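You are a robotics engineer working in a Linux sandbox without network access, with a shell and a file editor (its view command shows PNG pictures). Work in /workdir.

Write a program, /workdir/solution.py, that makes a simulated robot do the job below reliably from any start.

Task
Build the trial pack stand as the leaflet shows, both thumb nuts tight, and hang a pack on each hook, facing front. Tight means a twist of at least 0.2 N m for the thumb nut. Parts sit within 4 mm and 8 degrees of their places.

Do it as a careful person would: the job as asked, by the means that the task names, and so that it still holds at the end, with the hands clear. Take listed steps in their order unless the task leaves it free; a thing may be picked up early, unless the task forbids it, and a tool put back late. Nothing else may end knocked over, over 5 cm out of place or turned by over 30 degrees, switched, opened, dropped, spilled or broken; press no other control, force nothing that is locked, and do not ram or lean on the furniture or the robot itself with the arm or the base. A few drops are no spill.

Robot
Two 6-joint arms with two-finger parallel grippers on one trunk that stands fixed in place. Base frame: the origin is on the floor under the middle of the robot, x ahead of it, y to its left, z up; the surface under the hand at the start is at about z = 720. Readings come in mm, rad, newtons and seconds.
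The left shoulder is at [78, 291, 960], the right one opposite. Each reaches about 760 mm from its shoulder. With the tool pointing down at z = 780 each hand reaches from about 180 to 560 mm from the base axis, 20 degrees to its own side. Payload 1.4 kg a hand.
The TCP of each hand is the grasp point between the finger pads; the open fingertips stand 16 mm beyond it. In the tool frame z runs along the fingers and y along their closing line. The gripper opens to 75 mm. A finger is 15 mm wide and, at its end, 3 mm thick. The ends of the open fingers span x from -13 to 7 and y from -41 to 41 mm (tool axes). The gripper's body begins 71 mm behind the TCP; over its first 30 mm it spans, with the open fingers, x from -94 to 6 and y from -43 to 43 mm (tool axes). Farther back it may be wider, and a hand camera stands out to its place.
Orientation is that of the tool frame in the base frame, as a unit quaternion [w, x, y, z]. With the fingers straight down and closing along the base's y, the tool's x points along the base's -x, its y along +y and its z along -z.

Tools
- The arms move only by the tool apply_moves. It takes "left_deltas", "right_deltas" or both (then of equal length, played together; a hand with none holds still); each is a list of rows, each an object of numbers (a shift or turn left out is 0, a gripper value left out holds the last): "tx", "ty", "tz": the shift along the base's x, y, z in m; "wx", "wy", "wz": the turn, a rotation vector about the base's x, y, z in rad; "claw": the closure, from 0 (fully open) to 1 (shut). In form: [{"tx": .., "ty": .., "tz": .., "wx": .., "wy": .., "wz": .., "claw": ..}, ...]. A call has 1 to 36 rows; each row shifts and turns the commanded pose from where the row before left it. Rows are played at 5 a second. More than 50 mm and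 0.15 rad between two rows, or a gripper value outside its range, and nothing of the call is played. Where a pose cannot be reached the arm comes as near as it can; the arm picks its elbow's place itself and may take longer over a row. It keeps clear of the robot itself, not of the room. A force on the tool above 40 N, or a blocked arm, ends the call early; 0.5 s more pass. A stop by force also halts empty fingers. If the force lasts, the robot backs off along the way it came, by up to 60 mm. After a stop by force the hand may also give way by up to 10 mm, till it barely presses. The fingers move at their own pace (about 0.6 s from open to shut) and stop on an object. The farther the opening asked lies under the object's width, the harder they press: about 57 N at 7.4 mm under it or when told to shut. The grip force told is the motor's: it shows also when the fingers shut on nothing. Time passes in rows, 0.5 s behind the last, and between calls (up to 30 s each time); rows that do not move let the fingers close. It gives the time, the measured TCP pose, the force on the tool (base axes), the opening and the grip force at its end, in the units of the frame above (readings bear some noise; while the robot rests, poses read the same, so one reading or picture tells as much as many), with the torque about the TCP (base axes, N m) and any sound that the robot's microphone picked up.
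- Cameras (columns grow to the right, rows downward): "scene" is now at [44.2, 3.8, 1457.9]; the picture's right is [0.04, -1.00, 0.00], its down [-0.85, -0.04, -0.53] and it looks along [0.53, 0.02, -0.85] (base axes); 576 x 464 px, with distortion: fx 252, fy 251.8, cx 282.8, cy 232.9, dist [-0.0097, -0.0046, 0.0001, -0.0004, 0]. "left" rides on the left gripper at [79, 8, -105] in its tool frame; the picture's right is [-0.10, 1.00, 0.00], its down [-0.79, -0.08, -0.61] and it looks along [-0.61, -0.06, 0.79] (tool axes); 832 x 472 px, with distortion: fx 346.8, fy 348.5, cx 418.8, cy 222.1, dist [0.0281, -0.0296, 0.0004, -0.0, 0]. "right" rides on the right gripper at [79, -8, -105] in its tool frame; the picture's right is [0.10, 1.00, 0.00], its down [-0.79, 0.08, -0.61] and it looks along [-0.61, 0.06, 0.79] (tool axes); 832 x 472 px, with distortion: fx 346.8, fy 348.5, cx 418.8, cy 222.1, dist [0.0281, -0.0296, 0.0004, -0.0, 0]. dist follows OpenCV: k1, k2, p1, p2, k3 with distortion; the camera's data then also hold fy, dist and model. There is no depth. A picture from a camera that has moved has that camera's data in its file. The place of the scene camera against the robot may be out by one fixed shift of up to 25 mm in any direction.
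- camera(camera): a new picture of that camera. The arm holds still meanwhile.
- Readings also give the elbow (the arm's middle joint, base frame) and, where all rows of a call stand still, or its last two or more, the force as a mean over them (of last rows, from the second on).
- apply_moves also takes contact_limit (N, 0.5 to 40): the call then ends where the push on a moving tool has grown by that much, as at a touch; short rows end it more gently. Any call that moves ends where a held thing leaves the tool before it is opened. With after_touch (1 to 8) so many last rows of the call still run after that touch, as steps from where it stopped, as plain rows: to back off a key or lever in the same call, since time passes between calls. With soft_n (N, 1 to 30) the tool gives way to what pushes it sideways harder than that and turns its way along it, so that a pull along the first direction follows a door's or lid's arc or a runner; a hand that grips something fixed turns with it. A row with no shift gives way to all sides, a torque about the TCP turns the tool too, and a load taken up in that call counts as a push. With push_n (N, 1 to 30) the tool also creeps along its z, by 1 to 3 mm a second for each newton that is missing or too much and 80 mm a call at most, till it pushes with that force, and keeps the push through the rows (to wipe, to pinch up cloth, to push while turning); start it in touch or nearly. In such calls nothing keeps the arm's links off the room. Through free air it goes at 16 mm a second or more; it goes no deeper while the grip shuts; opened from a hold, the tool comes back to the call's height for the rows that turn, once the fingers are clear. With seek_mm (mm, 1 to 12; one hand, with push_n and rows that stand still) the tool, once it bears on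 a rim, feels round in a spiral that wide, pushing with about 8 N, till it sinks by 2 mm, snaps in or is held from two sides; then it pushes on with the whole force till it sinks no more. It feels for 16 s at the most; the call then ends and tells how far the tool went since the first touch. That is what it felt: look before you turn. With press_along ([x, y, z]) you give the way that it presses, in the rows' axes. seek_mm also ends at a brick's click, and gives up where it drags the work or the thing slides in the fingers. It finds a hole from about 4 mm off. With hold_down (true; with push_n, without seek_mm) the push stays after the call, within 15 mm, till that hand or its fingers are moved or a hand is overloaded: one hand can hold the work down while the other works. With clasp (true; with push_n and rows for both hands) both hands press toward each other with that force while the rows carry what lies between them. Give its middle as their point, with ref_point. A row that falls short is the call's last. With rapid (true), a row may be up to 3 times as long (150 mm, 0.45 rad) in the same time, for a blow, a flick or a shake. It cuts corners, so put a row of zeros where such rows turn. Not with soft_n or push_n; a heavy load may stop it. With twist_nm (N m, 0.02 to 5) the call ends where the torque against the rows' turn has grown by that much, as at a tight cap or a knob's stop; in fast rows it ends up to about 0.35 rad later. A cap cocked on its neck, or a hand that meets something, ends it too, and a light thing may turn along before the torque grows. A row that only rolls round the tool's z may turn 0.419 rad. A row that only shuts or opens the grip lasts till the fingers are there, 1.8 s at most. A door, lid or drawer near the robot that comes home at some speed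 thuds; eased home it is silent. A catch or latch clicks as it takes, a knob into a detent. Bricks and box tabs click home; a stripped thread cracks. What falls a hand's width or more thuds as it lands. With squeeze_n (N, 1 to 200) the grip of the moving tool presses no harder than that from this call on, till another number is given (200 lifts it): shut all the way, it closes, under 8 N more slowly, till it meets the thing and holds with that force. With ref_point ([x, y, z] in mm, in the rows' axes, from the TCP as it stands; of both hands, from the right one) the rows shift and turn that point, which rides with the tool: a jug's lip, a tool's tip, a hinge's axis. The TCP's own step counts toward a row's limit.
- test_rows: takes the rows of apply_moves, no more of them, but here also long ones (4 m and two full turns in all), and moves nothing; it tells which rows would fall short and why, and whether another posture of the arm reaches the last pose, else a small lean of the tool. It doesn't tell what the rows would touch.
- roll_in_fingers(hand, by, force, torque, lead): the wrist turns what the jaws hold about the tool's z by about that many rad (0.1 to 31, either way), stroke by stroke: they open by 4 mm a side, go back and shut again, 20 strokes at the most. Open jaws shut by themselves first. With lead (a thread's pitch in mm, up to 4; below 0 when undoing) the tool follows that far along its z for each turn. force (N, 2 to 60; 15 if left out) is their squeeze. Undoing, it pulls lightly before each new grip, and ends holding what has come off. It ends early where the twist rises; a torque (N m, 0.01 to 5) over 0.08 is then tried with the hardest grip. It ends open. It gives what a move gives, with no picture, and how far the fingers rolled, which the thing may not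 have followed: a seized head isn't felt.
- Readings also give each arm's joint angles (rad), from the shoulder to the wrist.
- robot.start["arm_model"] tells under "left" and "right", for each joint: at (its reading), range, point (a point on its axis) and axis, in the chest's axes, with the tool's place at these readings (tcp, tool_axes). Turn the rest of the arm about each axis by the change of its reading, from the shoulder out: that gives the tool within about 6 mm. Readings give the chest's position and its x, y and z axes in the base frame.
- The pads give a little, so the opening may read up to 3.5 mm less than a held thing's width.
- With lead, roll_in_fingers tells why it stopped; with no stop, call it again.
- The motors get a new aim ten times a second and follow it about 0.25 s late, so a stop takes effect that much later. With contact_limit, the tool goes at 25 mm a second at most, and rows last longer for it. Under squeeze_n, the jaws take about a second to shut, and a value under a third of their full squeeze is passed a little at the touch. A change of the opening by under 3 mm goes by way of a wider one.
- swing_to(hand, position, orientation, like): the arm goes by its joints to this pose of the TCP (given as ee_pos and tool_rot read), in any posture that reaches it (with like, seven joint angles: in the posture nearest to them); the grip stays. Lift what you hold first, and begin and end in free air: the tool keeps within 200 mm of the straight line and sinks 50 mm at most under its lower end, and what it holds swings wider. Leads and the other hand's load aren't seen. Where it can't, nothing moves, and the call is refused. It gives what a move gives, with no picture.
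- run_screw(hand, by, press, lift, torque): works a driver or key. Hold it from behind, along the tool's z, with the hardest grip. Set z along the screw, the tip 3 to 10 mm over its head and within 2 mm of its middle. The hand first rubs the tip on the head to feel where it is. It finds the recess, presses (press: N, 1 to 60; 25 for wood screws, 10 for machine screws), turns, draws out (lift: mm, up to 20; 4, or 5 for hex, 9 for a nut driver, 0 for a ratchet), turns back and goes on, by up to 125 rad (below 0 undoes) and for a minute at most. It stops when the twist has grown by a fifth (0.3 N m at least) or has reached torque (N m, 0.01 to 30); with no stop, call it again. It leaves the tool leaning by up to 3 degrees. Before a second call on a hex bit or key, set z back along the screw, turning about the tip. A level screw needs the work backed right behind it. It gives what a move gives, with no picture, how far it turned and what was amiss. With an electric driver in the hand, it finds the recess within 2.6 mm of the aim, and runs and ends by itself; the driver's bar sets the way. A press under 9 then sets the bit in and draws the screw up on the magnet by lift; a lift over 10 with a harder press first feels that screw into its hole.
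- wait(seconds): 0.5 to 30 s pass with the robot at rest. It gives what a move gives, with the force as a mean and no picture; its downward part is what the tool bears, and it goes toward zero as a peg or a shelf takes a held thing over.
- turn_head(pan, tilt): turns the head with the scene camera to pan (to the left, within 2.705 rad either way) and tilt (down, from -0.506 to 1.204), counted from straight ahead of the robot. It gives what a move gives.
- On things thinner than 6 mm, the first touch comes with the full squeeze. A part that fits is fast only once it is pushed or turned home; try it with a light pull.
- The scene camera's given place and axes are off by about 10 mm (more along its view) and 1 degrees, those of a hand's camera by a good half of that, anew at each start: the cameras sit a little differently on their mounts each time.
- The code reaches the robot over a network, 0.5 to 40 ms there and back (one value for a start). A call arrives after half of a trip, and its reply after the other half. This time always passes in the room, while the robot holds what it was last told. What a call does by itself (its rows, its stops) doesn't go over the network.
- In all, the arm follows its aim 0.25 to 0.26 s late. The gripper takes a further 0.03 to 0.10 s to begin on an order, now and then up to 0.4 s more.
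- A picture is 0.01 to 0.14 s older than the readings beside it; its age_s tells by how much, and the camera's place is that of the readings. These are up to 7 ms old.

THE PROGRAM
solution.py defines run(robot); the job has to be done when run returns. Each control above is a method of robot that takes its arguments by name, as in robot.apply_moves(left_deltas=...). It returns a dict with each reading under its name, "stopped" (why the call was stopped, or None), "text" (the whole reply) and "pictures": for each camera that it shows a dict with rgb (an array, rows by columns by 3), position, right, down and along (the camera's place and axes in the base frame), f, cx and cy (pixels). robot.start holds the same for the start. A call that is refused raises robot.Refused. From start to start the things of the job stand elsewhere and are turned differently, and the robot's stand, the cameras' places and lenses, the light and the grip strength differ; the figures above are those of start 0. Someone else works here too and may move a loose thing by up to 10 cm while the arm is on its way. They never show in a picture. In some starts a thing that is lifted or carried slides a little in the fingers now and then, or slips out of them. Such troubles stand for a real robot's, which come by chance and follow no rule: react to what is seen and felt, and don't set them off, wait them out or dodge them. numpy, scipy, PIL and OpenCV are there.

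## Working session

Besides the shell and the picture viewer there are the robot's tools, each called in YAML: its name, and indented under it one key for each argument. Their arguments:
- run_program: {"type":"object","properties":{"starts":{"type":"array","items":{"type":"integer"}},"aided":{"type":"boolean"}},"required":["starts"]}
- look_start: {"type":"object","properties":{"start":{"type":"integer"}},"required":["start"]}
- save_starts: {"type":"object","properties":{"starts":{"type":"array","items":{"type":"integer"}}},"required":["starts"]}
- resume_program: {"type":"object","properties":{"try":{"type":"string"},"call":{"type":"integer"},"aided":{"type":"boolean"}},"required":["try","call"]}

Start 0 reads:
clock: 0.0
left_ee_pos: [298.1, 149.9, 976.0]
left_tool_rot: [0.0, 0.003, 1.0, -0.005]
left_ft_force: [-0.6, -0.2, 0.2]
left_wrist_torque: [-0.03, 0.01, 0.0]
left_width: 75.0
left_grasp_force: 0.1
left_joint angles: [0.485, 0.176, 0.0, 1.649, 1.312, 1.562, 0.48]
left_elbow: [119.1, 269.2, 1220.0]
right_ee_pos: [345.7, -193.9, 976.1]
right_tool_rot: [0.004, -0.002, 1.0, 0.0]
right_ft_force: [-0.8, -0.4, -0.8]
right_wrist_torque: [0.01, -0.02, 0.01]
right_width: 75.0
right_grasp_force: 0.1
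right_joint angles: [0.312, 0.278, 0.0, 1.522, 1.335, 1.573, 0.309]
right_elbow: [147.8, -271.1, 1214.1]
chest position: [0.1, -0.0, 960.1]
chest axes: [[1.0, 0.0, 0.0], [0.0, 1.0, 0.0], [0.0, 0.0, 1.0]]
head pan, tilt: [0.042, 1.012]
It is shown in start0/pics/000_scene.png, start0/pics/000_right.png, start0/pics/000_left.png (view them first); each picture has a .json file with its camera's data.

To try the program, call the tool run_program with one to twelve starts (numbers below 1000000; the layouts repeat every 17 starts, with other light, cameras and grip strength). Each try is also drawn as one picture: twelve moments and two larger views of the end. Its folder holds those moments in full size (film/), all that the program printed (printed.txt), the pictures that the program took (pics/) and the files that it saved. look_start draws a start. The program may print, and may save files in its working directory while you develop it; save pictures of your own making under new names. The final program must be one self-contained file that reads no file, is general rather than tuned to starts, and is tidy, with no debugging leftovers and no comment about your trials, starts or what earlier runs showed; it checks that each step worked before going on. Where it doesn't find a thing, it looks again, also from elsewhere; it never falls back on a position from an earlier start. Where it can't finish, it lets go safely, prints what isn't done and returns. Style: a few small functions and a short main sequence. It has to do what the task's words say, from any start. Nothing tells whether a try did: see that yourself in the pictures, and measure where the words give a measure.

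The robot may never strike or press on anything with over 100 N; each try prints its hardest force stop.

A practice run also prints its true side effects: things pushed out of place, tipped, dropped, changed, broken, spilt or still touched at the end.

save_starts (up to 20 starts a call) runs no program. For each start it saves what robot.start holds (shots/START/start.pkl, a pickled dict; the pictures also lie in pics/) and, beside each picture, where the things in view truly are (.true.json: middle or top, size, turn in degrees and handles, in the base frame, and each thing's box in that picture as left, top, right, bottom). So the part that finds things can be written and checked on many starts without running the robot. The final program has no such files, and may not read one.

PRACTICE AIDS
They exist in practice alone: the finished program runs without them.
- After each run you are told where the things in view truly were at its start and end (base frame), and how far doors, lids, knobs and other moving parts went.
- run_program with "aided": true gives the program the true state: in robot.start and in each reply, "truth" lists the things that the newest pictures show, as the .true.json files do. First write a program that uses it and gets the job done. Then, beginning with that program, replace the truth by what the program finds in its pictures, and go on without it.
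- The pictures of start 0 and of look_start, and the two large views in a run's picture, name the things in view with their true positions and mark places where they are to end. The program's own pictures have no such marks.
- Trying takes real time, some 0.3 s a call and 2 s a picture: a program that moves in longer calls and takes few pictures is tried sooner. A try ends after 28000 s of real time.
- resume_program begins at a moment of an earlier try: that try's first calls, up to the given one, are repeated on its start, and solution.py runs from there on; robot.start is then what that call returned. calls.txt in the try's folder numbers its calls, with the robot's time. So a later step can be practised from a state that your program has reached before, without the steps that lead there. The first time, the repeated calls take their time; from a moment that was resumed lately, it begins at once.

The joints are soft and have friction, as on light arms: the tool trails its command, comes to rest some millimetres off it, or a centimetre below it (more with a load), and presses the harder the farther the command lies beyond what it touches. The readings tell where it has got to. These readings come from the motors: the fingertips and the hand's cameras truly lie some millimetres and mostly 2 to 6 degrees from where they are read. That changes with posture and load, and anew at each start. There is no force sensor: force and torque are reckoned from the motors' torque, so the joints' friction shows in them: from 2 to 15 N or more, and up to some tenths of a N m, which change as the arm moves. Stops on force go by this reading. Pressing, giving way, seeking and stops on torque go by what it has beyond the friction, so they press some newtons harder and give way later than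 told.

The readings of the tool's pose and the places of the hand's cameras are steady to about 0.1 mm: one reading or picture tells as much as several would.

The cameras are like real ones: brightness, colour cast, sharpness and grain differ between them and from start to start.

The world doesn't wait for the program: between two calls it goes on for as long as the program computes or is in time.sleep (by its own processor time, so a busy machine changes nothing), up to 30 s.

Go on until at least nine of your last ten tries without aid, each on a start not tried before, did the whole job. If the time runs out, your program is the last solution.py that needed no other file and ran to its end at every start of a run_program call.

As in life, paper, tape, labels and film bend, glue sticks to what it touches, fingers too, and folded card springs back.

```bash
cd /workdir; ls -laR . | head -50; cat start0/pics/*.json; nproc; free -g; python3 -c "import numpy, scipy, cv2, PIL; print(numpy.__version__, scipy.__version__, cv2.__version__, PIL.__version__)"
```

```text
.:
total 16
drwxr-xr-x  4 agent agent 4096 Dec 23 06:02 .
drwxr-xr-x 22 root  root  4096 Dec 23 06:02 ..
drwxr-xr-x  2 agent agent 4096 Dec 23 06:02 pics
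drwxr-xr-x  3 agent agent 4096 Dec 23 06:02 start0

./pics:
total 8
drwxr-xr-x 2 agent agent 4096 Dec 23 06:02 .
drwxr-xr-x 4 agent agent 4096 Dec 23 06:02 ..

./start0:
total 12
drwxr-xr-x 3 agent agent 4096 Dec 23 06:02 .
drwxr-xr-x 4 agent agent 4096 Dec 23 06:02 ..
drwxr-xr-x 2 agent agent 4096 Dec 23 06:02 pics

./start0/pics:
total 1476
drwxr-xr-x 2 agent agent   4096 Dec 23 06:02 .
drwxr-xr-x 3 agent agent   4096 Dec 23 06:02 ..
-rw-r--r-- 1 agent agent    272 Jan  1  1970 000_left.json
-rw-r--r-- 1 agent agent 523571 Jan  1  1970 000_left.png
-rw-r--r-- 1 agent agent    273 Jan  1  1970 000_right.json
-rw-r--r-- 1 agent agent 610322 Jan  1  1970 000_right.png
-rw-r--r-- 1 agent agent    271 Jan  1  1970 000_scene.json
-rw-r--r-- 1 agent agent 349646 Jan  1  1970 000_scene.png
{"position": [218.6, 159.6, 1081.2], "right": [0.1011, 0.9948, -0.0093], "down": [0.7874, -0.0743, 0.612], "along": [0.6081, -0.0692, -0.7909], "f": 346.8, "cx": 418.8, "cy": 222.1, "fy": 348.5, "dist": [0.0281, -0.0296, 0.0004, -0.0, 0], "model": "radial", "age_s": 0.04}{"position": [265.8, -201.8, 1081.6], "right": [-0.1021, 0.9948, -0.0006], "down": [0.7829, 0.0807, 0.6169], "along": [0.6137, 0.0624, -0.787], "f": 346.8, "cx": 418.8, "cy": 222.1, "fy": 348.5, "dist": [0.0281, -0.0296, 0.0004, -0.0, 0], "model": "radial", "age_s": 0.031}{"position": [44.2, 3.8, 1457.9], "right": [0.0424, -0.9991, 0.0], "down": [-0.8469, -0.0359, -0.5305], "along": [0.53, 0.0225, -0.8477], "f": 252.0, "cx": 282.8, "cy": 232.9, "fy": 251.8, "dist": [-0.0097, -0.0046, 0.0001, -0.0004, 0], "model": "radial", "age_s": 0.016}2
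               total        used        free      shared  buff/cache   available
Mem:               3           0           3           0           0           3
Swap:              0           0           0
2.3.5 1.16.1 4.12.0 12.3.0
```

View /workdir/start0/pics/000_scene.png

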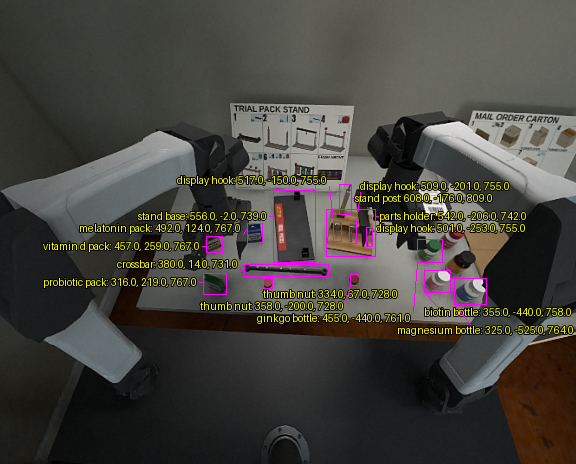

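View /workdir/start0/pics/000_right.png

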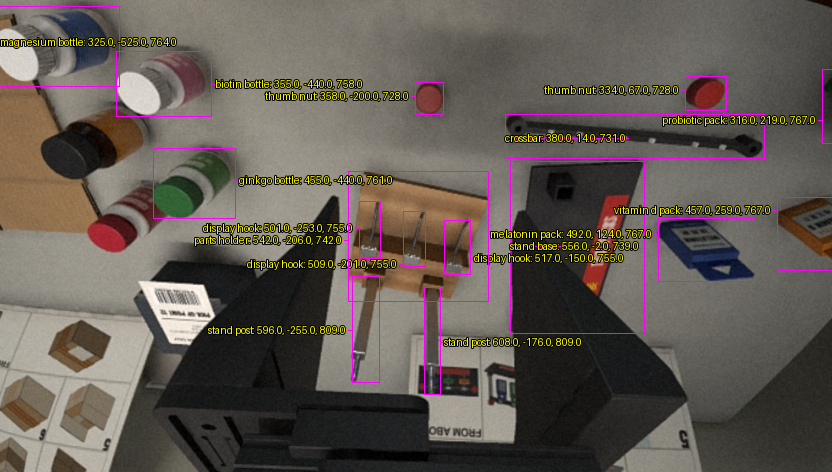

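View /workdir/start0/pics/000_left.png

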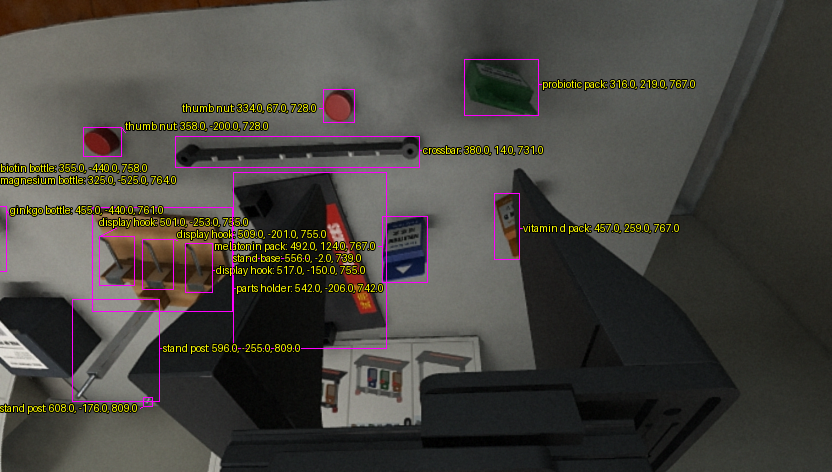

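save_starts:
  starts: [0,1,2,3,4,5,6,7,8,9,10,11,12,13,14,15,16]

```text
shots/0: start.pkl, pics/000_scene.true.json, pics/000_right.true.json, pics/000_left.true.json
shots/1: start.pkl, pics/000_scene.true.json, pics/000_right.true.json, pics/000_left.true.json
shots/2: start.pkl, pics/000_scene.true.json, pics/000_right.true.json, pics/000_left.true.json
shots/3: start.pkl, pics/000_scene.true.json, pics/000_right.true.json, pics/000_left.true.json
shots/4: start.pkl, pics/000_scene.true.json, pics/000_right.true.json, pics/000_left.true.json
shots/5: start.pkl, pics/000_scene.true.json, pics/000_right.true.json, pics/000_left.true.json
shots/6: start.pkl, pics/000_scene.true.json, pics/000_right.true.json, pics/000_left.true.json
shots/7: start.pkl, pics/000_scene.true.json, pics/000_right.true.json, pics/000_left.true.json
shots/8: start.pkl, pics/000_scene.true.json, pics/000_right.true.json, pics/000_left.true.json
shots/9: start.pkl, pics/000_scene.true.json, pics/000_right.true.json, pics/000_left.true.json
shots/10: start.pkl, pics/000_scene.true.json, pics/000_right.true.json, pics/000_left.true.json
shots/11: start.pkl, pics/000_scene.true.json, pics/000_right.true.json, pics/000_left.true.json
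shots/12: start.pkl, pics/000_scene.true.json, pics/000_right.true.json, pics/000_left.true.json
shots/13: start.pkl, pics/000_scene.true.json, pics/000_right.true.json, pics/000_left.true.json
shots/14: start.pkl, pics/000_scene.true.json, pics/000_right.true.json, pics/000_left.true.json
shots/15: start.pkl, pics/000_scene.true.json, pics/000_right.true.json, pics/000_left.true.json
shots/16: start.pkl, pics/000_scene.true.json, pics/000_right.true.json, pics/000_left.true.json
```

```bash
cd /workdir; ls shots/0 shots/0/pics; cat shots/0/pics/000_scene.true.json; echo; python3 -c "
import pickle
d=pickle.load(open('shots/0/start.pkl','rb'))
for k,v in d.items():
    if k=='pictures':
        for c,p in v.items(): print(c,{a:(b if a!='rgb' else b.shape) for a,b in p.items()})
    else: print(k,':',v)
"
```

```text
shots/0:
pics
start.pkl

shots/0/pics:
000_left.json
000_left.png
000_left.true.json
000_right.json
000_right.png
000_right.true.json
000_scene.json
000_scene.png
000_scene.true.json
{"time_s": 0.0, "things": [{"name": "stand base", "centre": [556.0, -2.0, 739.0], "size": [280.0, 120.0, 38.0], "yaw": -173.0, "tilt": 0, "foot_top_z": [720.0, 758.0], "box": [273, 190, 315, 262]}, {"name": "stand post", "centre": [608.0, -176.0, 809.0], "size": [14.0, 14.0, 158.0], "yaw": -99.0, "tilt": 0, "foot_top_z": [730.0, 888.0], "box": [339, 184, 351, 214]}, {"name": "stand post", "centre": [596.0, -255.0, 809.0], "size": [14.0, 14.0, 158.0], "yaw": -99.0, "tilt": 0, "foot_top_z": [730.0, 888.0]}, {"name": "crossbar", "centre": [380.0, 14.0, 731.0], "size": [262.0, 18.0, 23.0], "yaw": -91.0, "tilt": 0, "foot_top_z": [720.0, 743.0], "box": [244, 264, 328, 276]}, {"name": "display hook", "centre": [517.0, -150.0, 755.0], "size": [20.0, 70.0, 25.0], "yaw": -99.0, "tilt": 1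, "foot_top_z": [742.0, 768.0], "box": [333, 221, 341, 241]}, {"name": "vitamin d pack", "centre": [457.0, 259.0, 767.0], "size": [48.0, 20.0, 94.0], "yaw": -58.0, "tilt": 0, "foot_top_z": [720.0, 814.0], "box": [206, 236, 222, 252]}, {"name": "display hook", "centre": [509.0, -201.0, 755.0], "size": [20.0, 70.0, 25.0], "yaw": -99.0, "tilt": 1, "foot_top_z": [742.0, 768.0], "box": [349, 223, 356, 243]}, {"name": "probiotic pack", "centre": [316.0, 219.0, 767.0], "size": [48.0, 20.0, 94.0], "yaw": -108.0, "tilt": 0, "foot_top_z": [720.0, 814.0], "box": [203, 273, 226, 294]}, {"name": "display hook", "centre": [501.0, -253.0, 755.0], "size": [20.0, 70.0, 25.0], "yaw": -99.0, "tilt": 1, "foot_top_z": [742.0, 768.0], "box": [366, 227, 372, 246]}, {"name": "melatonin pack", "centre": [492.0, 124.0, 767.0], "size": [48.0, 20.0, 94.0], "yaw": -78.0, "tilt": 0, "foot_top_z": [720.0, 814.0], "box": [247, 223, 262, 243]}, {"name": "thumb nut", "centre": [334.0, 67.0, 728.0], "size": [27.0, 27.0, 16.0], "yaw": 5.0, "tilt": 0, "foot_top_z": [720.0, 736.0], "box": [263, 278, 272, 288]}, {"name": "thumb nut", "centre": [358.0, -200.0, 728.0], "size": [27.0, 27.0, 16.0], "yaw": 95.0, "tilt": 0, "foot_top_z": [720.0, 736.0], "box": [350, 274, 359, 285]}, {"name": "parts holder", "centre": [542.0, -206.0, 742.0], "size": [150.0, 170.0, 45.0], "yaw": -99.0, "tilt": 0, "foot_top_z": [720.0, 765.0], "box": [326, 209, 375, 256]}, {"name": "biotin bottle", "centre": [355.0, -440.0, 758.0], "size": [42.0, 42.0, 76.0], "yaw": -105.0, "tilt": 0, "foot_top_z": [720.0, 796.0], "box": [424, 270, 450, 292]}, {"name": "ginkgo bottle", "centre": [455.0, -440.0, 761.0], "size": [45.0, 45.0, 82.0], "yaw": -90.0, "tilt": 0, "foot_top_z": [720.0, 802.0], "box": [417, 239, 442, 262]}, {"name": "magnesium bottle",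 "centre": [325.0, -525.0, 764.0], "size": [48.0, 48.0, 88.0], "yaw": -80.0, "tilt": 0, "foot_top_z": [720.0, 808.0], "box": [454, 278, 486, 304]}]}
stopped : None
text : clock: 0.0
left_ee_pos: [298.1, 149.9, 976.0]
left_tool_rot: [0.0, 0.003, 1.0, -0.005]
left_ft_force: [-0.6, -0.2, 0.2]
left_wrist_torque: [-0.03, 0.01, 0.0]
left_width: 75.0
left_grasp_force: 0.1
left_joint angles: [0.485, 0.176, 0.0, 1.649, 1.312, 1.562, 0.48]
left_elbow: [119.1, 269.2, 1220.0]
right_ee_pos: [345.7, -193.9, 976.1]
right_tool_rot: [0.004, -0.002, 1.0, 0.0]
right_ft_force: [-0.8, -0.4, -0.8]
right_wrist_torque: [0.01, -0.02, 0.01]
right_width: 75.0
right_grasp_force: 0.1
right_joint angles: [0.312, 0.278, 0.0, 1.522, 1.335, 1.573, 0.309]
right_elbow: [147.8, -271.1, 1214.1]
chest position: [0.1, -0.0, 960.1]
chest axes: [[1.0, 0.0, 0.0], [0.0, 1.0, 0.0], [0.0, 0.0, 1.0]]
head pan, tilt: [0.042, 1.012]
clock : 0.0
left_ee_pos : [298.1, 149.9, 976.0]
left_tool_rot : [0.0, 0.003, 1.0, -0.005]
left_ft_force : [-0.6, -0.2, 0.2]
left_wrist_torque : [-0.03, 0.01, 0.0]
left_width : 75.0
left_grasp_force : 0.1
left_joint angles : [0.485, 0.176, 0.0, 1.649, 1.312, 1.562, 0.48]
left_elbow : [119.1, 269.2, 1220.0]
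right_ee_pos : [345.7, -193.9, 976.1]
right_tool_rot : [0.004, -0.002, 1.0, 0.0]
right_ft_force : [-0.8, -0.4, -0.8]
right_wrist_torque : [0.01, -0.02, 0.01]
right_width : 75.0
right_grasp_force : 0.1
right_joint angles : [0.312, 0.278, 0.0, 1.522, 1.335, 1.573, 0.309]
right_elbow : [147.8, -271.1, 1214.1]
chest position : [0.1, -0.0, 960.1]
chest axes : [[1.0, 0.0, 0.0], [0.0, 1.0, 0.0], [0.0, 0.0, 1.0]]
head pan, tilt : [0.042, 1.012]
scene {'position': array([  44.2,    3.8, 1457.9]), 'right': array([ 0.0424, -0.9991,  0.    ]), 'down': array([-0.8469, -0.0359, -0.5305]), 'along': array([ 0.53  ,  0.0225, -0.8477]), 'f': 252.0, 'cx': 282.8, 'cy': 232.9, 'fy': 251.8, 'dist': array([-0.0097, -0.0046,  0.0001, -0.0004,  0.    ]), 'model': 'radial', 'age_s': 0.016, 'rgb': (464, 576, 3)}
right {'position': array([ 265.8, -201.8, 1081.6]), 'right': array([-1.021e-01,  9.948e-01, -6.000e-04]), 'down': array([0.7829, 0.0807, 0.6169]), 'along': array([ 0.6137,  0.0624, -0.787 ]), 'f': 346.8, 'cx': 418.8, 'cy': 222.1, 'fy': 348.5, 'dist': array([ 0.0281, -0.0296,  0.0004, -0.    ,  0.    ]), 'model': 'radial', 'age_s': 0.031, 'rgb': (472, 832, 3)}
left {'position': array([ 218.6,  159.6, 1081.2]), 'right': array([ 0.1011,  0.9948, -0.0093]), 'down': array([ 0.7874, -0.0743,  0.612 ]), 'along': array([ 0.6081, -0.0692, -0.7909]), 'f': 346.8, 'cx': 418.8, 'cy': 222.1, 'fy': 348.5, 'dist': array([ 0.0281, -0.0296,  0.0004, -0.    ,  0.    ]), 'model': 'radial', 'age_s': 0.04, 'rgb': (472, 832, 3)}
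arm_model : {'left': {'at': [0.48485, 0.17593, 0.0, 1.64899, 1.31214, 1.56207, 0.47997], 'range': [[-2.58309, 3.01942], [-1.53589, 2.05949], [0.0, 0.0], [0.03491, 3.05433], [-1.53589, 1.53589], [0.03491, 3.10669], [-2.05949, 2.05949]], 'point': [[60.0, 300.0, -40.9], [77.7, 290.7, 0.0], [77.7, 290.7, 0.0], [118.6, 269.1, 259.9], [341.7, 151.6, 256.4], [377.0, 133.0, 182.6], [342.0, 151.1, 147.1]], 'axis': [[0.0, 0.0, -1.0], [0.466, 0.8848, 0.0], [0.0, 0.0, 0.0], [0.466, 0.8848, 0.0], [0.466, 0.8848, 0.0], [0.8848, -0.466, 0.0045], [0.0001, 0.0098, 1.0]], 'slides': [False, False, False, False, False, False, False], 'tcp': [298.0, 150.0, 16.1], 'tool_axes': [[-1.0, 0.0048, 0.0], [0.0048, 0.9999, -0.0098], [-0.0001, -0.0098, -1.0]]}, 'right': {'at': [0.31311, 0.27803, 0.0, 1.52158, 1.33553, 1.57341, 0.30927], 'range': [[-2.58309, 3.01942], [-1.53589, 2.05949], [0.0, 0.0], [0.03491, 3.05433], [-1.53589, 1.53589], [0.03491, 3.10669], [-2.05949, 2.05949]], 'point': [[60.0, -300.0, -40.9], [79.0, -293.8, 0.0], [79.0, -293.8, 0.0], [148.0, -271.5, 253.9], [387.9, -193.8, 256.7], [426.0, -181.5, 183.0], [388.6, -193.7, 147.4]], 'axis': [[0.0, 0.0, 1.0], [-0.308, 0.9514, 0.0], [0.0, 0.0, 0.0], [-0.308, 0.9514, 0.0], [-0.308, 0.9514, 0.0], [-0.9514, -0.308, -0.0066], [0.0071, -0.0004, -1.0]], 'slides': [False, False, False, False, False, False, False], 'tcp': [345.6, -193.9, 16.1], 'tool_axes': [[-1.0, -0.0038, -0.0071], [-0.0038, 1.0, -0.0004], [0.0071, -0.0004, -1.0]]}}
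```

View /workdir/shots/0/pics/000_scene.png

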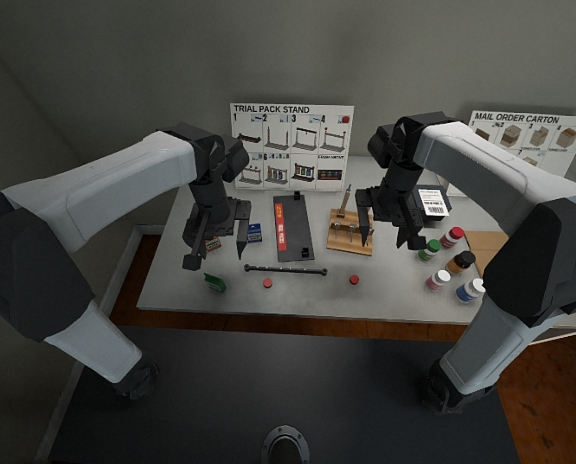

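```bash
cd /workdir; python3 -c "
import json,pickle
for s in range(17):
    things={}
    for c in ['scene','left','right']:
        for t in json.load(open(f'shots/{s}/pics/000_{c}.true.json'))['things']:
            things[(t['name'],tuple(t['centre']))]=t
    d=pickle.load(open(f'shots/{s}/start.pkl','rb'))
    print('==',s,d['left_ee_pos'],d['right_ee_pos'],d['chest position'],d['head pan, tilt'])
    print('  '+'; '.join(f\"{t['name'].replace('display ','').replace('stand ','').replace('thumb ','').replace(' pack','').replace(' bottle','B').replace('parts ','')} {int(t['centre'][0])},{int(t['centre'][1])},{int(t['centre'][2])} y{int(t['yaw'])}\" for k,t in sorted(things.items()) if 'bottle' not in t['name']))
"
python3 -c "
from PIL import Image
W=Image.new('RGB',(4*480,5*300))
for s in range(17):
    im=Image.open(f'/workdir/shots/{s}/pics/000_scene.png').crop((110,90,490,330)).resize((480,300),Image.LANCZOS)
    W.paste(im,((s%4)*480,(s//4)*300))
W.save('/tmp/all.png')
"
```

```text
== 0 [298.1, 149.9, 976.0] [345.7, -193.9, 976.1] [0.1, -0.0, 960.1] [0.042, 1.012]
  crossbar 380,14,731 y-91; hook 501,-253,755 y-99; hook 509,-201,755 y-99; hook 517,-150,755 y-99; melatonin 492,124,767 y-78; holder 542,-206,742 y-99; probiotic 316,219,767 y-108; base 556,-2,739 y-173; post 596,-255,809 y-99; post 608,-176,809 y-99; nut 334,67,728 y5; nut 358,-200,728 y95; vitamin d 457,259,767 y-58
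== 1 [358.6, 168.8, 936.6] [323.9, -81.0, 937.3] [-0.0, -0.1, 960.0] [-0.019, 1.152]
  crossbar 321,71,731 y-85; hook 302,-161,755 y-81; hook 310,-213,755 y-81; hook 318,-264,755 y-81; leaflet 649,83,853 y-89; melatonin 387,253,767 y-55; holder 344,-208,742 y-81; probiotic 234,228,767 y134; base 441,55,739 y-96; post 397,-159,809 y-81; post 409,-238,809 y-81; nut 207,-23,728 y-116; nut 209,96,728 y34; vitamin d 367,353,767 y-5
== 2 [305.1, 135.7, 1009.7] [277.9, -436.8, 987.3] [-0.1, -0.1, 959.9] [0.25, 1.117]Traceback (most recent call last):
  File "<string>", line 10, in <module>
    print('  '+'; '.join(f"{t['name'].replace('display ','').replace('stand ','').replace('thumb ','').replace(' pack','').replace(' bottle','B').replace('parts ','')} {int(t['centre'][0])},{int(t['centre'][1])},{int(t['centre'][2])} y{int(t['yaw'])}" for k,t in sorted(things.items()) if 'bottle' not in t['name']))
               ~~~~~~~~~^^^^^^^^^^^^^^^^^^^^^^^^^^^^^^^^^^^^^^^^^^^^^^^^^^^^^^^^^^^^^^^^^^^^^^^^^^^^^^^^^^^^^^^^^^^^^^^^^^^^^^^^^^^^^^^^^^^^^^^^^^^^^^^^^^^^^^^^^^^^^^^^^^^^^^^^^^^^^^^^^^^^^^^^^^^^^^^^^^^^^^^^^^^^^^^^^^^^^^^^^^^^^^^^^^^^^^^^^^^^^^^^^^^^^^^^^^^^^^^^^^^^^^^^^^^^^^^^^^^^^^^^^^^^^^^^^^^^^^^^^^^^^^^^^^^
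  File "<string>", line 10, in <genexpr>
    print('  '+'; '.join(f"{t['name'].replace('display ','').replace('stand ','').replace('thumb ','').replace(' pack','').replace(' bottle','B').replace('parts ','')} {int(t['centre'][0])},{int(t['centre'][1])},{int(t['centre'][2])} y{int(t['yaw'])}" for k,t in sorted(things.items()) if 'bottle' not in t['name']))
                                                                                                                                                                                                                                                ~^^^^^^^
KeyError: 'yaw'
```

View /tmp/all.png

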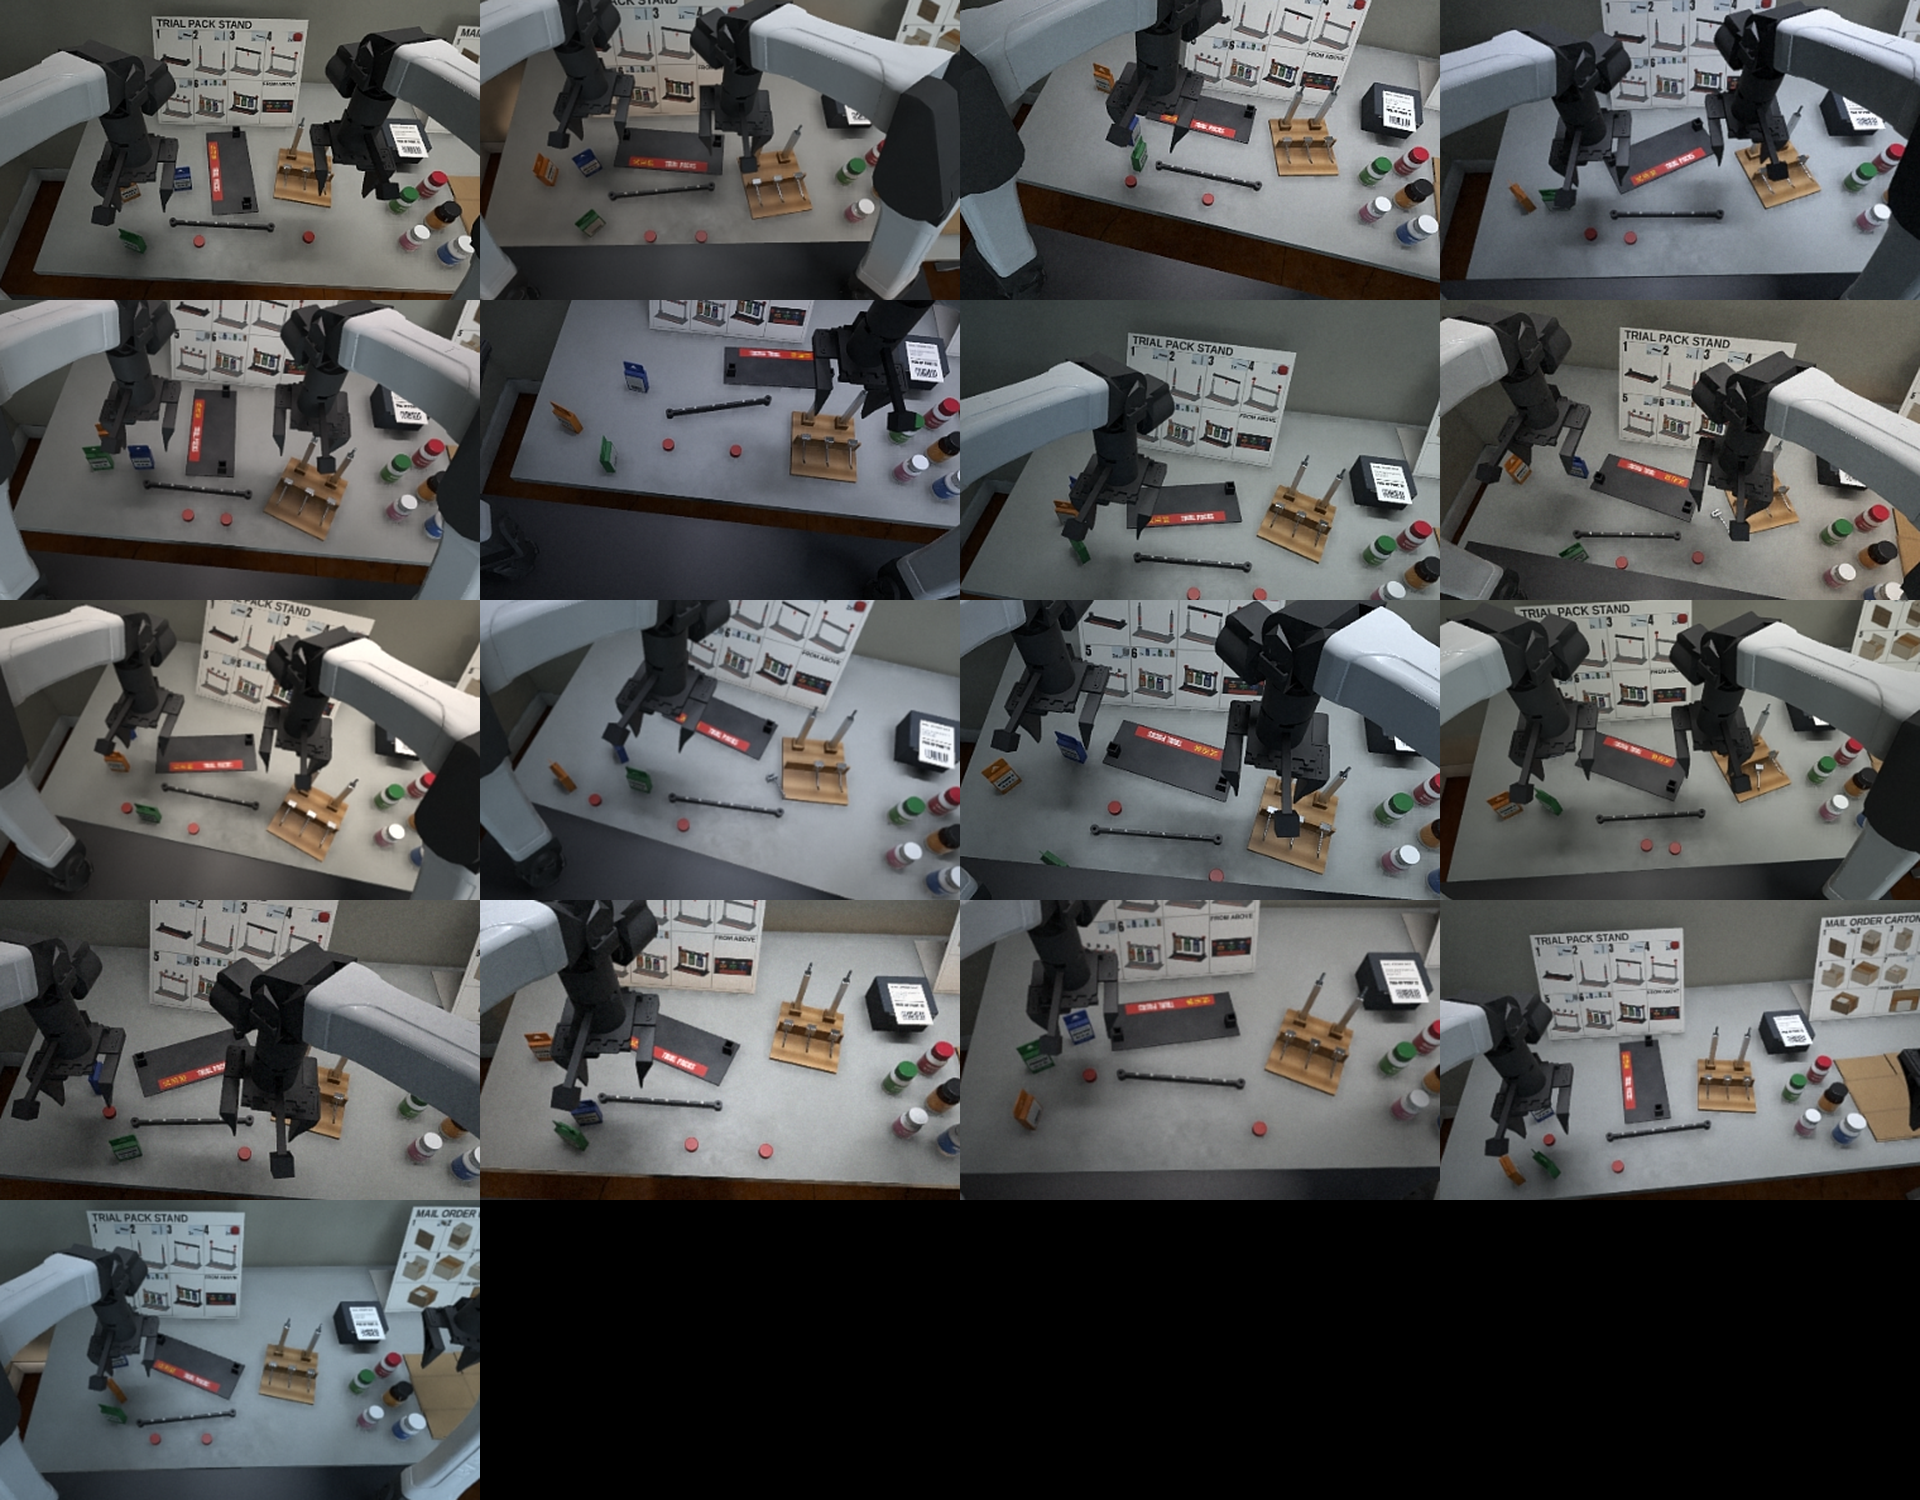

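```bash
mkdir -p /workdir/dev; cd /workdir; cat > dev/lay.py <<'E'
import json,pickle,sys
for s in map(int,sys.argv[1:]):
    things={}
    for c in ['scene','left','right']:
        for t in json.load(open(f'shots/{s}/pics/000_{c}.true.json'))['things']:
            things[(t['name'],tuple(t['centre']))]=t
    d=pickle.load(open(f'shots/{s}/start.pkl','rb'))
    print('==',s,d['left_ee_pos'],d['right_ee_pos'],d['head pan, tilt'])
    print('  '+'; '.join(f"{t['name'].replace('display ','').replace('stand ','').replace('thumb ','').replace(' pack','').replace(' bottle','B').replace('parts ','')} {int(t['centre'][0])},{int(t['centre'][1])},{int(t['centre'][2])} y{t.get('yaw')}"+(f" t{t['tilt']}" if t.get('tilt',0)>2 else '') for k,t in sorted(things.items()) if 'bottle' not in t['name']))
E
python3 dev/lay.py $(seq 0 16) | sed 's/\.0//g'; grep -o '{"name": "[a-z ]*"' -h shots/*/pics/*.true.json | sort | uniq -c;  python3 -c "
import json
for s in [2,7,9]:
  for t in json.load(open(f'/workdir/shots/{s}/pics/000_scene.true.json'))['things']:
    if 'hook' in t['name'] or 'yaw' not in t or 'leaf' in t['name']: print(s,t)
"
```

```text
== 0 [298.1, 149.9, 976] [345.7, -193.9, 976.1] [042, 112]
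  crossbar 380,14,731 y-91; hook 501,-253,755 y-99; hook 509,-201,755 y-99; hook 517,-150,755 y-99; melatonin 492,124,767 y-78; holder 542,-206,742 y-99; probiotic 316,219,767 y-108; base 556,-2,739 y-173; post 596,-255,809 y-99; post 608,-176,809 y-99; nut 334,67,728 y5; nut 358,-200,728 y95; vitamin d 457,259,767 y-58
== 1 [358.6, 168.8, 936.6] [323.9, -81, 937.3] [-019, 1.152]
  crossbar 321,71,731 y-85; hook 302,-161,755 y-81; hook 310,-213,755 y-81; hook 318,-264,755 y-81; leaflet 649,83,853 y-89; melatonin 387,253,767 y-55; holder 344,-208,742 y-81; probiotic 234,228,767 y134; base 441,55,739 y-96; post 397,-159,809 y-81; post 409,-238,809 y-81; nut 207,-23,728 y-116; nut 209,96,728 y34; vitamin d 367,353,767 y-5
== 2 [305.1, 135.7, 1009.7] [277.9, -436.8, 987.3] [0.25, 1.117]
  brown carton left bottom flap 395,-580,728 yNone; crossbar 412,43,731 y-89; hook 514,-135,755 y-75; hook 528,-185,755 y-75; hook 542,-235,755 y-75; melatonin 477,252,767 y174; probiotic 410,213,767 y-5; base 598,98,739 y-93; post 608,-122,809 y-75; post 629,-199,809 y-75; nut 351,29,728 y71; nut 351,219,728 y6; vitamin d 614,373,767 y-100
== 3 [319.2, 94.5, 938.1] [354, -173.2, 938.1] [-028, 179]
  crossbar 334,-37,731 y-91; hook 402,-275,755 y-72; hook 418,-324,755 y-72; hook 434,-374,755 y-72; leaflet 758,-102,853 y-89; melatonin 537,168,767 y164; holder 449,-314,742 y-72; probiotic 363,215,767 y92; base 505,-27,739 y-64; post 494,-257,809 y-72; post 519,-334,809 y-72; nut 279,46,728 y-37; nut 290,136,728 y79; vitamin d 372,294,767 y41
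== 4 [360.5, 161.1, 938] [371, -133.7, 938.2] [089, 17]
  crossbar 373,76,731 y-91; hook 329,-220,755 y-113; hook 350,-173,755 y-113; hook 370,-125,755 y-113; melatonin 431,215,767 y-83; holder 380,-186,742 y-113; probiotic 420,317,767 y-78; base 554,56,739 y-178; post 420,-247,809 y-113; post 451,-173,809 y-113; nut 303,1,728 y14; nut 305,89,728 y104; vitamin d 487,305,767 y-77
== 5 [279.7, 431.9, 959.3] [338.1, -203.1, 976.7] [0.115, 1.199]
  crossbar 483,-7,731 y-74; hook 374,-312,755 y-91; hook 375,-260,755 y-91; hook 376,-208,755 y-91; melatonin 521,200,767 y81; holder 408,-261,742 y-91; probiotic 306,224,767 y-175; base 627,-148,739 y93; post 468,-302,809 y-91; post 469,-222,809 y-91; nut 365,102,728 y1; nut 367,-56,728 y-70; vitamin d 390,338,767 y-113
== 6 [308.3, 131.9, 974.2] [273.6, -444.8, 968.8] [0.159, 0.901]
  crossbar 380,13,731 y-86; hook 480,-265,755 y-109; hook 498,-216,755 y-109; hook 515,-167,755 y-109; melatonin 505,302,767 y-111; probiotic 365,264,767 y-134; base 534,56,739 y-77; post 572,-285,809 y-109; post 599,-209,809 y-109; nut 308,1,728 y18; nut 328,-137,728 y-96; vitamin d 441,312,767 y89
== 7 [292.7, 265.7, 993.1] [269.4, -50.2, 973.4] [0.182, 156]
  crossbar 274,142,731 y-81; hook 347,-83,727 y-141 t90; hook 402,-182,755 y-66; hook 424,-229,755 y-66; leaflet 658,26,853 y-89; melatonin 426,312,767 y-94; holder 433,-168,742 y-66; probiotic 196,243,767 y-45; base 420,123,739 y80; post 471,-107,809 y-66; post 504,-179,809 y-66; nut 205,139,728 y-4; nut 249,-34,728 y-143; vitamin d 391,462,767 y-15
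== 8 [324.6, 226.5, 936.6] [330.3, -59.3, 936.5] [0.22, 1.112]
  crossbar 326,101,731 y-90; hook 274,-195,755 y-110; hook 291,-146,755 y-110; hook 309,-97,755 y-110; melatonin 475,379,767 y-116; holder 323,-157,742 y-110; probiotic 239,233,767 y-90; base 457,142,739 y-76; post 366,-215,809 y-110; post 393,-140,809 y-110; nut 232,120,728 y-70; nut 249,302,728 y77; vitamin d 361,362,767 y-82
== 9 [292.8, 160.2, 989.2] [368.2, -469.2, 936.2] [0.283, 1.133]
  crossbar 315,39,731 y-81; hook 395,-65,731 y40 t90; hook 437,-146,755 y-79; hook 447,-197,755 y-79; melatonin 373,319,767 y48; probiotic 305,240,767 y-90; base 544,116,739 y-102; post 522,-89,809 y-79; post 537,-168,809 y-79; nut 240,327,728 y-22; nut 243,115,728 y99; vitamin d 263,409,767 y-119
== 10 [336.3, 207.2, 964.6] [257.2, -90.3, 999.4] [0.103, 1.131]
  crossbar 268,68,731 y-89; hook 276,-248,755 y-104; hook 289,-197,755 y-104; hook 301,-147,755 y-104; leaflet 678,64,853 y-89; melatonin 433,268,767 y-106; holder 322,-205,742 y-104; probiotic 184,240,767 y-118; base 446,56,739 y76; post 370,-259,809 y-104; post 389,-181,809 y-104; nut 197,-55,728 y65; nut 318,160,728 y-170; vitamin d 352,393,767 y-40
== 11 [303.9, 138.4, 993] [311.4, -120.6, 961.9] [-065, 177]
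  crossbar 320,-11,731 y-90; hook 402,-237,755 y-72; hook 403,-287,740 y-99 t7; hook 434,-336,755 y-72; melatonin 522,237,767 y101; holder 450,-276,742 y-72; probiotic 360,228,767 y-125; base 473,30,739 y64; post 495,-220,809 y-72; post 519,-296,809 y-72; nut 238,-62,728 y-125; nut 249,3,728 y21; vitamin d 356,326,767 y-63
== 12 [318.4, 234.8, 937.6] [269.7, -47.3, 979.9] [052, 142]
  crossbar 388,80,731 y96; hook 429,-222,755 y-103; hook 441,-171,755 y-103; hook 453,-120,755 y-103; melatonin 466,297,767 y2; holder 474,-179,742 y-103; probiotic 307,201,767 y-69; base 554,92,739 y-66; post 523,-231,809 y-103; post 541,-153,809 y-103; nut 324,-33,728 y104; nut 397,263,728 y102; vitamin d 510,364,767 y80
== 13 [302.8, 140.3, 1003] [278.8, -435.8, 959.3] [031, 161]
  crossbar 397,107,731 y-92; hook 538,-264,755 y-104; hook 551,-213,755 y-104; hook 563,-163,755 y-104; melatonin 354,247,767 y-79; probiotic 305,268,767 y-114; base 553,88,739 y-114; post 632,-274,809 y-104; post 651,-196,809 y-104; nut 297,-110,728 y154; nut 306,36,728 y60; vitamin d 507,368,767 y-83
== 14 [363.6, 154.4, 938] [257.1, -466.6, 969.5] [-005, 1.101]
  crossbar 380,-4,731 y84; hook 398,-315,755 y-115; hook 420,-268,755 y-115; hook 441,-221,755 y-115; melatonin 488,205,767 y-66; probiotic 419,284,767 y-64; base 530,11,739 y98; post 488,-343,809 y-115; post 521,-270,809 y-115; nut 272,-154,728 y-80; nut 392,182,728 y18; vitamin d 302,285,767 y169
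== 15 [352.5, 180.1, 937.6] [261.3, -464.5, 1009.9] [-091, 0.951]
  brown carton left bottom flap 395,-630,728 yNone; crossbar 434,-33,731 y-88; hook 518,-273,755 y-99; hook 527,-222,755 y-99; hook 535,-170,755 y-99; melatonin 513,260,767 y-60; probiotic 361,229,767 y-131; base 608,-3,739 y-178; post 613,-276,809 y-99; post 625,-197,809 y-99; nut 351,71,728 y-43; nut 437,239,728 y-24; vitamin d 355,305,767 y-147
== 16 [351.7, 182.2, 937.6] [353.6, -490.2, 939.1] [0, 175]
  crossbar 323,79,731 y-84; hook 412,-253,755 y-104; hook 425,-202,755 y-104; hook 437,-152,755 y-104; melatonin 498,278,767 y-78; probiotic 328,263,767 y-104; base 491,66,739 y-116; post 506,-263,809 y-104; post 525,-186,809 y-104; nut 265,27,728 y4; nut 268,158,728 y10; vitamin d 396,267,767 y40
     45 {"name": "biotin bottle"
      6 {"name": "brown carton left bottom flap"
      6 {"name": "cranberry bottle"
     51 {"name": "crossbar"
    153 {"name": "display hook"
     42 {"name": "ginkgo bottle"
     12 {"name": "leaflet"
     30 {"name": "magnesium bottle"
     51 {"name": "melatonin pack"
     30 {"name": "parts holder"
     51 {"name": "probiotic pack"
     51 {"name": "stand base"
    102 {"name": "stand post"
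    102 {"name": "thumb nut"
     24 {"name": "turmeric bottle"
     51 {"name": "vitamin d pack"
2 {'name': 'display hook', 'centre': [514.0, -135.0, 755.0], 'size': [20.0, 70.0, 25.0], 'yaw': -75.0, 'tilt': 1, 'foot_top_z': [742.0, 768.0], 'box': [364, 200, 373, 221]}
2 {'name': 'display hook', 'centre': [528.0, -185.0, 755.0], 'size': [20.0, 70.0, 25.0], 'yaw': -75.0, 'tilt': 1, 'foot_top_z': [742.0, 768.0], 'box': [380, 200, 390, 221]}
2 {'name': 'display hook', 'centre': [542.0, -235.0, 755.0], 'size': [20.0, 70.0, 25.0], 'yaw': -75.0, 'tilt': 1, 'foot_top_z': [742.0, 768.0], 'box': [396, 199, 406, 221]}
2 {'name': 'brown carton left bottom flap', 'centre': [395.0, -580.0, 728.0], 'handles': [[365.0, -604.0, 729.0]], 'moves': 'turns', 'axis': [0.0, -1.0, 0.03], 'pivot': [433.0, -580.0, 728.0], 'now': 0.0, 'shut_open': [90.0, 0.0], 'box': [489, 266, 547, 304]}
7 {'name': 'display hook', 'centre': [347.0, -83.0, 727.0], 'size': [20.0, 70.0, 25.0], 'yaw': -141.0, 'tilt': 90, 'foot_top_z': [712.0, 742.0], 'box': [324, 257, 339, 278]}
7 {'name': 'display hook', 'centre': [402.0, -182.0, 755.0], 'size': [20.0, 70.0, 25.0], 'yaw': -66.0, 'tilt': 1, 'foot_top_z': [742.0, 768.0]}
7 {'name': 'display hook', 'centre': [424.0, -229.0, 755.0], 'size': [20.0, 70.0, 25.0], 'yaw': -66.0, 'tilt': 1, 'foot_top_z': [742.0, 768.0], 'box': [376, 238, 389, 261]}
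7 {'name': 'leaflet', 'centre': [658.0, 26.0, 853.0], 'size': [420.0, 193.0, 265.0], 'yaw': -89.0, 'tilt': 0, 'foot_top_z': [720.0, 985.0], 'box': [252, 112, 393, 211]}
9 {'name': 'display hook', 'centre': [395.0, -65.0, 731.0], 'size': [20.0, 70.0, 25.0], 'yaw': 40.0, 'tilt': 90, 'foot_top_z': [720.0, 743.0], 'box': [335, 228, 352, 250]}
9 {'name': 'display hook', 'centre': [437.0, -146.0, 755.0], 'size': [20.0, 70.0, 25.0], 'yaw': -79.0, 'tilt': 1, 'foot_top_z': [742.0, 768.0], 'box': [373, 218, 382, 242]}
9 {'name': 'display hook', 'centre': [447.0, -197.0, 755.0], 'size': [20.0, 70.0, 25.0], 'yaw': -79.0, 'tilt': 1, 'foot_top_z': [742.0, 768.0], 'box': [391, 220, 400, 244]}
```

```bash
cd /workdir; cat > solution.py <<'E'
import numpy as np, os
from scipy.spatial.transform import Rotation as Rot
def quat2R(q): return Rot.from_quat([q[1],q[2],q[3],q[0]]).as_matrix()
DOWN=np.diag([-1.,1,-1])
def Rz(a): return Rot.from_euler('z',a,degrees=True).as_matrix()
def Ry(a): return Rot.from_euler('y',a,degrees=True).as_matrix()
def run(robot):
    print(os.getcwd(), os.listdir('.'), os.path.exists('/workdir/dev'))
    print([a for a in dir(robot) if not a.startswith('_')])
    st=robot.start
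    cmd={h:[np.array(st[h+'_ee_pos']),quat2R(st[h+'_tool_rot'])] for h in('left','right')}
    def move(h,p,R):
        p=np.array(p,float)
        d=p-cmd[h][0]; w=Rot.from_matrix(R@cmd[h][1].T).as_rotvec()
        n=int(max(np.linalg.norm(d)/30,np.linalg.norm(w)/0.12))+1
        rows=[dict(tx=d[0]/n/1e3,ty=d[1]/n/1e3,tz=d[2]/n/1e3,wx=w[0]/n,wy=w[1]/n,wz=w[2]/n)]*n
        r=robot.apply_moves(**{h+'_deltas':rows})
        cmd[h]=[p,R]
        print(h,p,'->',r[h+'_ee_pos'],np.degrees(Rot.from_matrix(quat2R(r[h+'_tool_rot'])@R.T).as_rotvec()).round(2),r['stopped'],list(r['pictures']))
        return r
    r=move('right',[330,-300,980],DOWN)
    print(r['text']); print(r.keys())
    for y in (180,80,-20):
        move('left',[480,y,1000],Ry(-55)@DOWN)
        r=robot.camera(camera='left')
        move('left',[490,y,920],Ry(-55)@DOWN)
        r=robot.camera(camera='left')
    print(r['text']); print(r.keys())
    move('left',[330,300,980],DOWN)
    robot.camera(camera='scene')
E
```

```text
(no output)
```

run_program:
  starts: [1]

```text
start 1: the program ran to its end; ended at 14 s after 15 calls; force stops 0; side effects: none; picture: runs/002_start1/film.png
truly, at the start (base frame, mm): stand base middle [441.0, 55.0, 739.0], turned -96.0 degrees; stand post middle [397.0, -159.0, 809.0], turned -81.0 degrees; stand post middle [409.0, -238.0, 809.0], turned -81.0 degrees; crossbar middle [321.0, 71.0, 731.0], turned -85.0 degrees; display hook middle [302.0, -161.0, 755.0], turned -81.0 degrees; vitamin d pack middle [367.0, 353.0, 767.0], turned -5.0 degrees; display hook middle [310.0, -213.0, 755.0], turned -81.0 degrees; probiotic pack middle [234.0, 228.0, 767.0], turned 134.0 degrees; display hook middle [318.0, -264.0, 755.0], turned -81.0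 degrees; melatonin pack middle [387.0, 253.0, 767.0], turned -55.0 degrees; thumb nut middle [209.0, 96.0, 728.0], turned 34.0 degrees; thumb nut middle [207.0, -23.0, 728.0], turned -116.0 degrees; parts holder middle [344.0, -208.0, 742.0], turned -81.0 degrees; leaflet middle [649.0, 83.0, 853.0], turned -89.0 degrees; ginkgo bottle middle [355.0, -390.0, 761.0], turned -90.0 degrees; biotin bottle middle [255.0, -390.0, 758.0], turned -105.0 degrees
truly, at the end (base frame, mm): stand base middle [441.0, 55.0, 739.0], turned -96.0 degrees; stand post middle [397.0, -159.0, 809.0], turned -81.0 degrees; stand post middle [409.0, -238.0, 809.0], turned -81.0 degrees; crossbar middle [321.0, 71.0, 731.0], turned -85.0 degrees; display hook middle [302.0, -161.0, 755.0], turned -81.0 degrees; vitamin d pack middle [367.0, 353.0, 767.0], turned -5.0 degrees; display hook middle [310.0, -213.0, 755.0], turned -81.0 degrees; probiotic pack middle [234.0, 228.0, 767.0], turned 134.0 degrees; display hook middle [318.0, -264.0, 755.0], turned -81.0 degrees; melatonin pack middle [387.0, 253.0, 767.0], turned -55.0 degrees; thumb nut middle [209.0, 96.0, 728.0], turned 34.0 degrees; thumb nut middle [207.0, -23.0, 728.0], turned -116.0 degrees; ginkgo bottle middle [355.0, -390.0, 761.0], turned -90.0 degrees; biotin bottle middle [255.0, -390.0, 758.0], turned -105.0 degrees; parts holder middle [344.0, -208.0, 742.0], turned -81.0 degrees; turmeric bottle middle [315.0, -475.0, 763.0], turned -65.0 degrees
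/workdir/runs/002_start1 ['.link', 'solution.py', 'printed.txt', 'pics'] True
['Refused', 'start']
right [ 330. -300.  980.] -> [330.2, -300.9, 977.4] [-0.11 -0.11 -0.23] None []
clock: 2.2
left_ee_pos: [358.6, 168.8, 936.6]
left_tool_rot: [0.003, 0.002, 1.0, 0.002]
left_ft_force: [0.5, -0.7, 1.0]
left_wrist_torque: [0.0, -0.01, 0.0]
left_width: 75.0
left_grasp_force: 0.0
left_joint angles: [0.368, 0.368, 0.0, 1.559, 1.21, 1.578, 0.365]
left_elbow: [166.9, 259.1, 1206.1]
right_ee_pos: [330.2, -300.9, 977.4]
right_tool_rot: [0.001, 0.002, 1.0, -0.001]
right_ft_force: [-0.2, 0.7, -3.2]
right_wrist_torque: [-0.08, -0.02, -0.04]
right_width: 75.0
right_grasp_force: 0.0
right_joint angles: [-0.002, 0.157, 0.0, 1.665, 1.316, 1.573, 0.002]
right_elbow: [120.9, -300.1, 1221.0]
right joints allow a turn about the tool's z of: [2.094, -2.094]
chest position: [-0.0, -0.1, 960.0]
chest axes: [[1.0, 0.0, 0.0], [0.0, 1.0, 0.0], [0.0, 0.0, 1.0]]
head pan, tilt: [-0.019, 1.152]
dict_keys(['stopped', 'text', 'clock', 'left_ee_pos', 'left_tool_rot', 'left_ft_force', 'left_wrist_torque', 'left_width', 'left_grasp_force', 'left_joint angles', 'left_elbow', 'right_ee_pos', 'right_tool_rot', 'right_ft_force', 'right_wrist_torque', 'right_width', 'right_grasp_force', 'right_joint angles', 'right_elbow', "right joints allow a turn about the tool's z of", 'chest position', 'chest axes', 'head pan, tilt', 'pictures'])
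left [ 480.  180. 1000.] -> [480.4, 178.4, 998.6] [-0.15  0.33  0.05] None []
left [490. 180. 920.] -> [489.8, 179.2, 920.3] [-0.16 -0.03  0.3 ] None []
left [ 480.   80. 1000.] -> [480.2, 79.8, 998.8] [-0.05 -0.13 -0.15] None []
left [490.  80. 920.] -> [488.7, 78.8, 920.2] [-0.   -0.03  0.26] None []
left [ 480.  -20. 1000.] -> [479.5, -20.2, 1000.5] [-0.15 -0.13 -0.21] None []
left [490. -20. 920.] -> [488.8, -19.9, 921.6] [-0.11 -0.18  0.46] None []
taken
dict_keys(['stopped', 'text', 'taken', 'pictures'])
left [330. 300. 980.] -> [329.3, 301.2, 980.6] [ 0.23 -0.23  0.  ] None []
```

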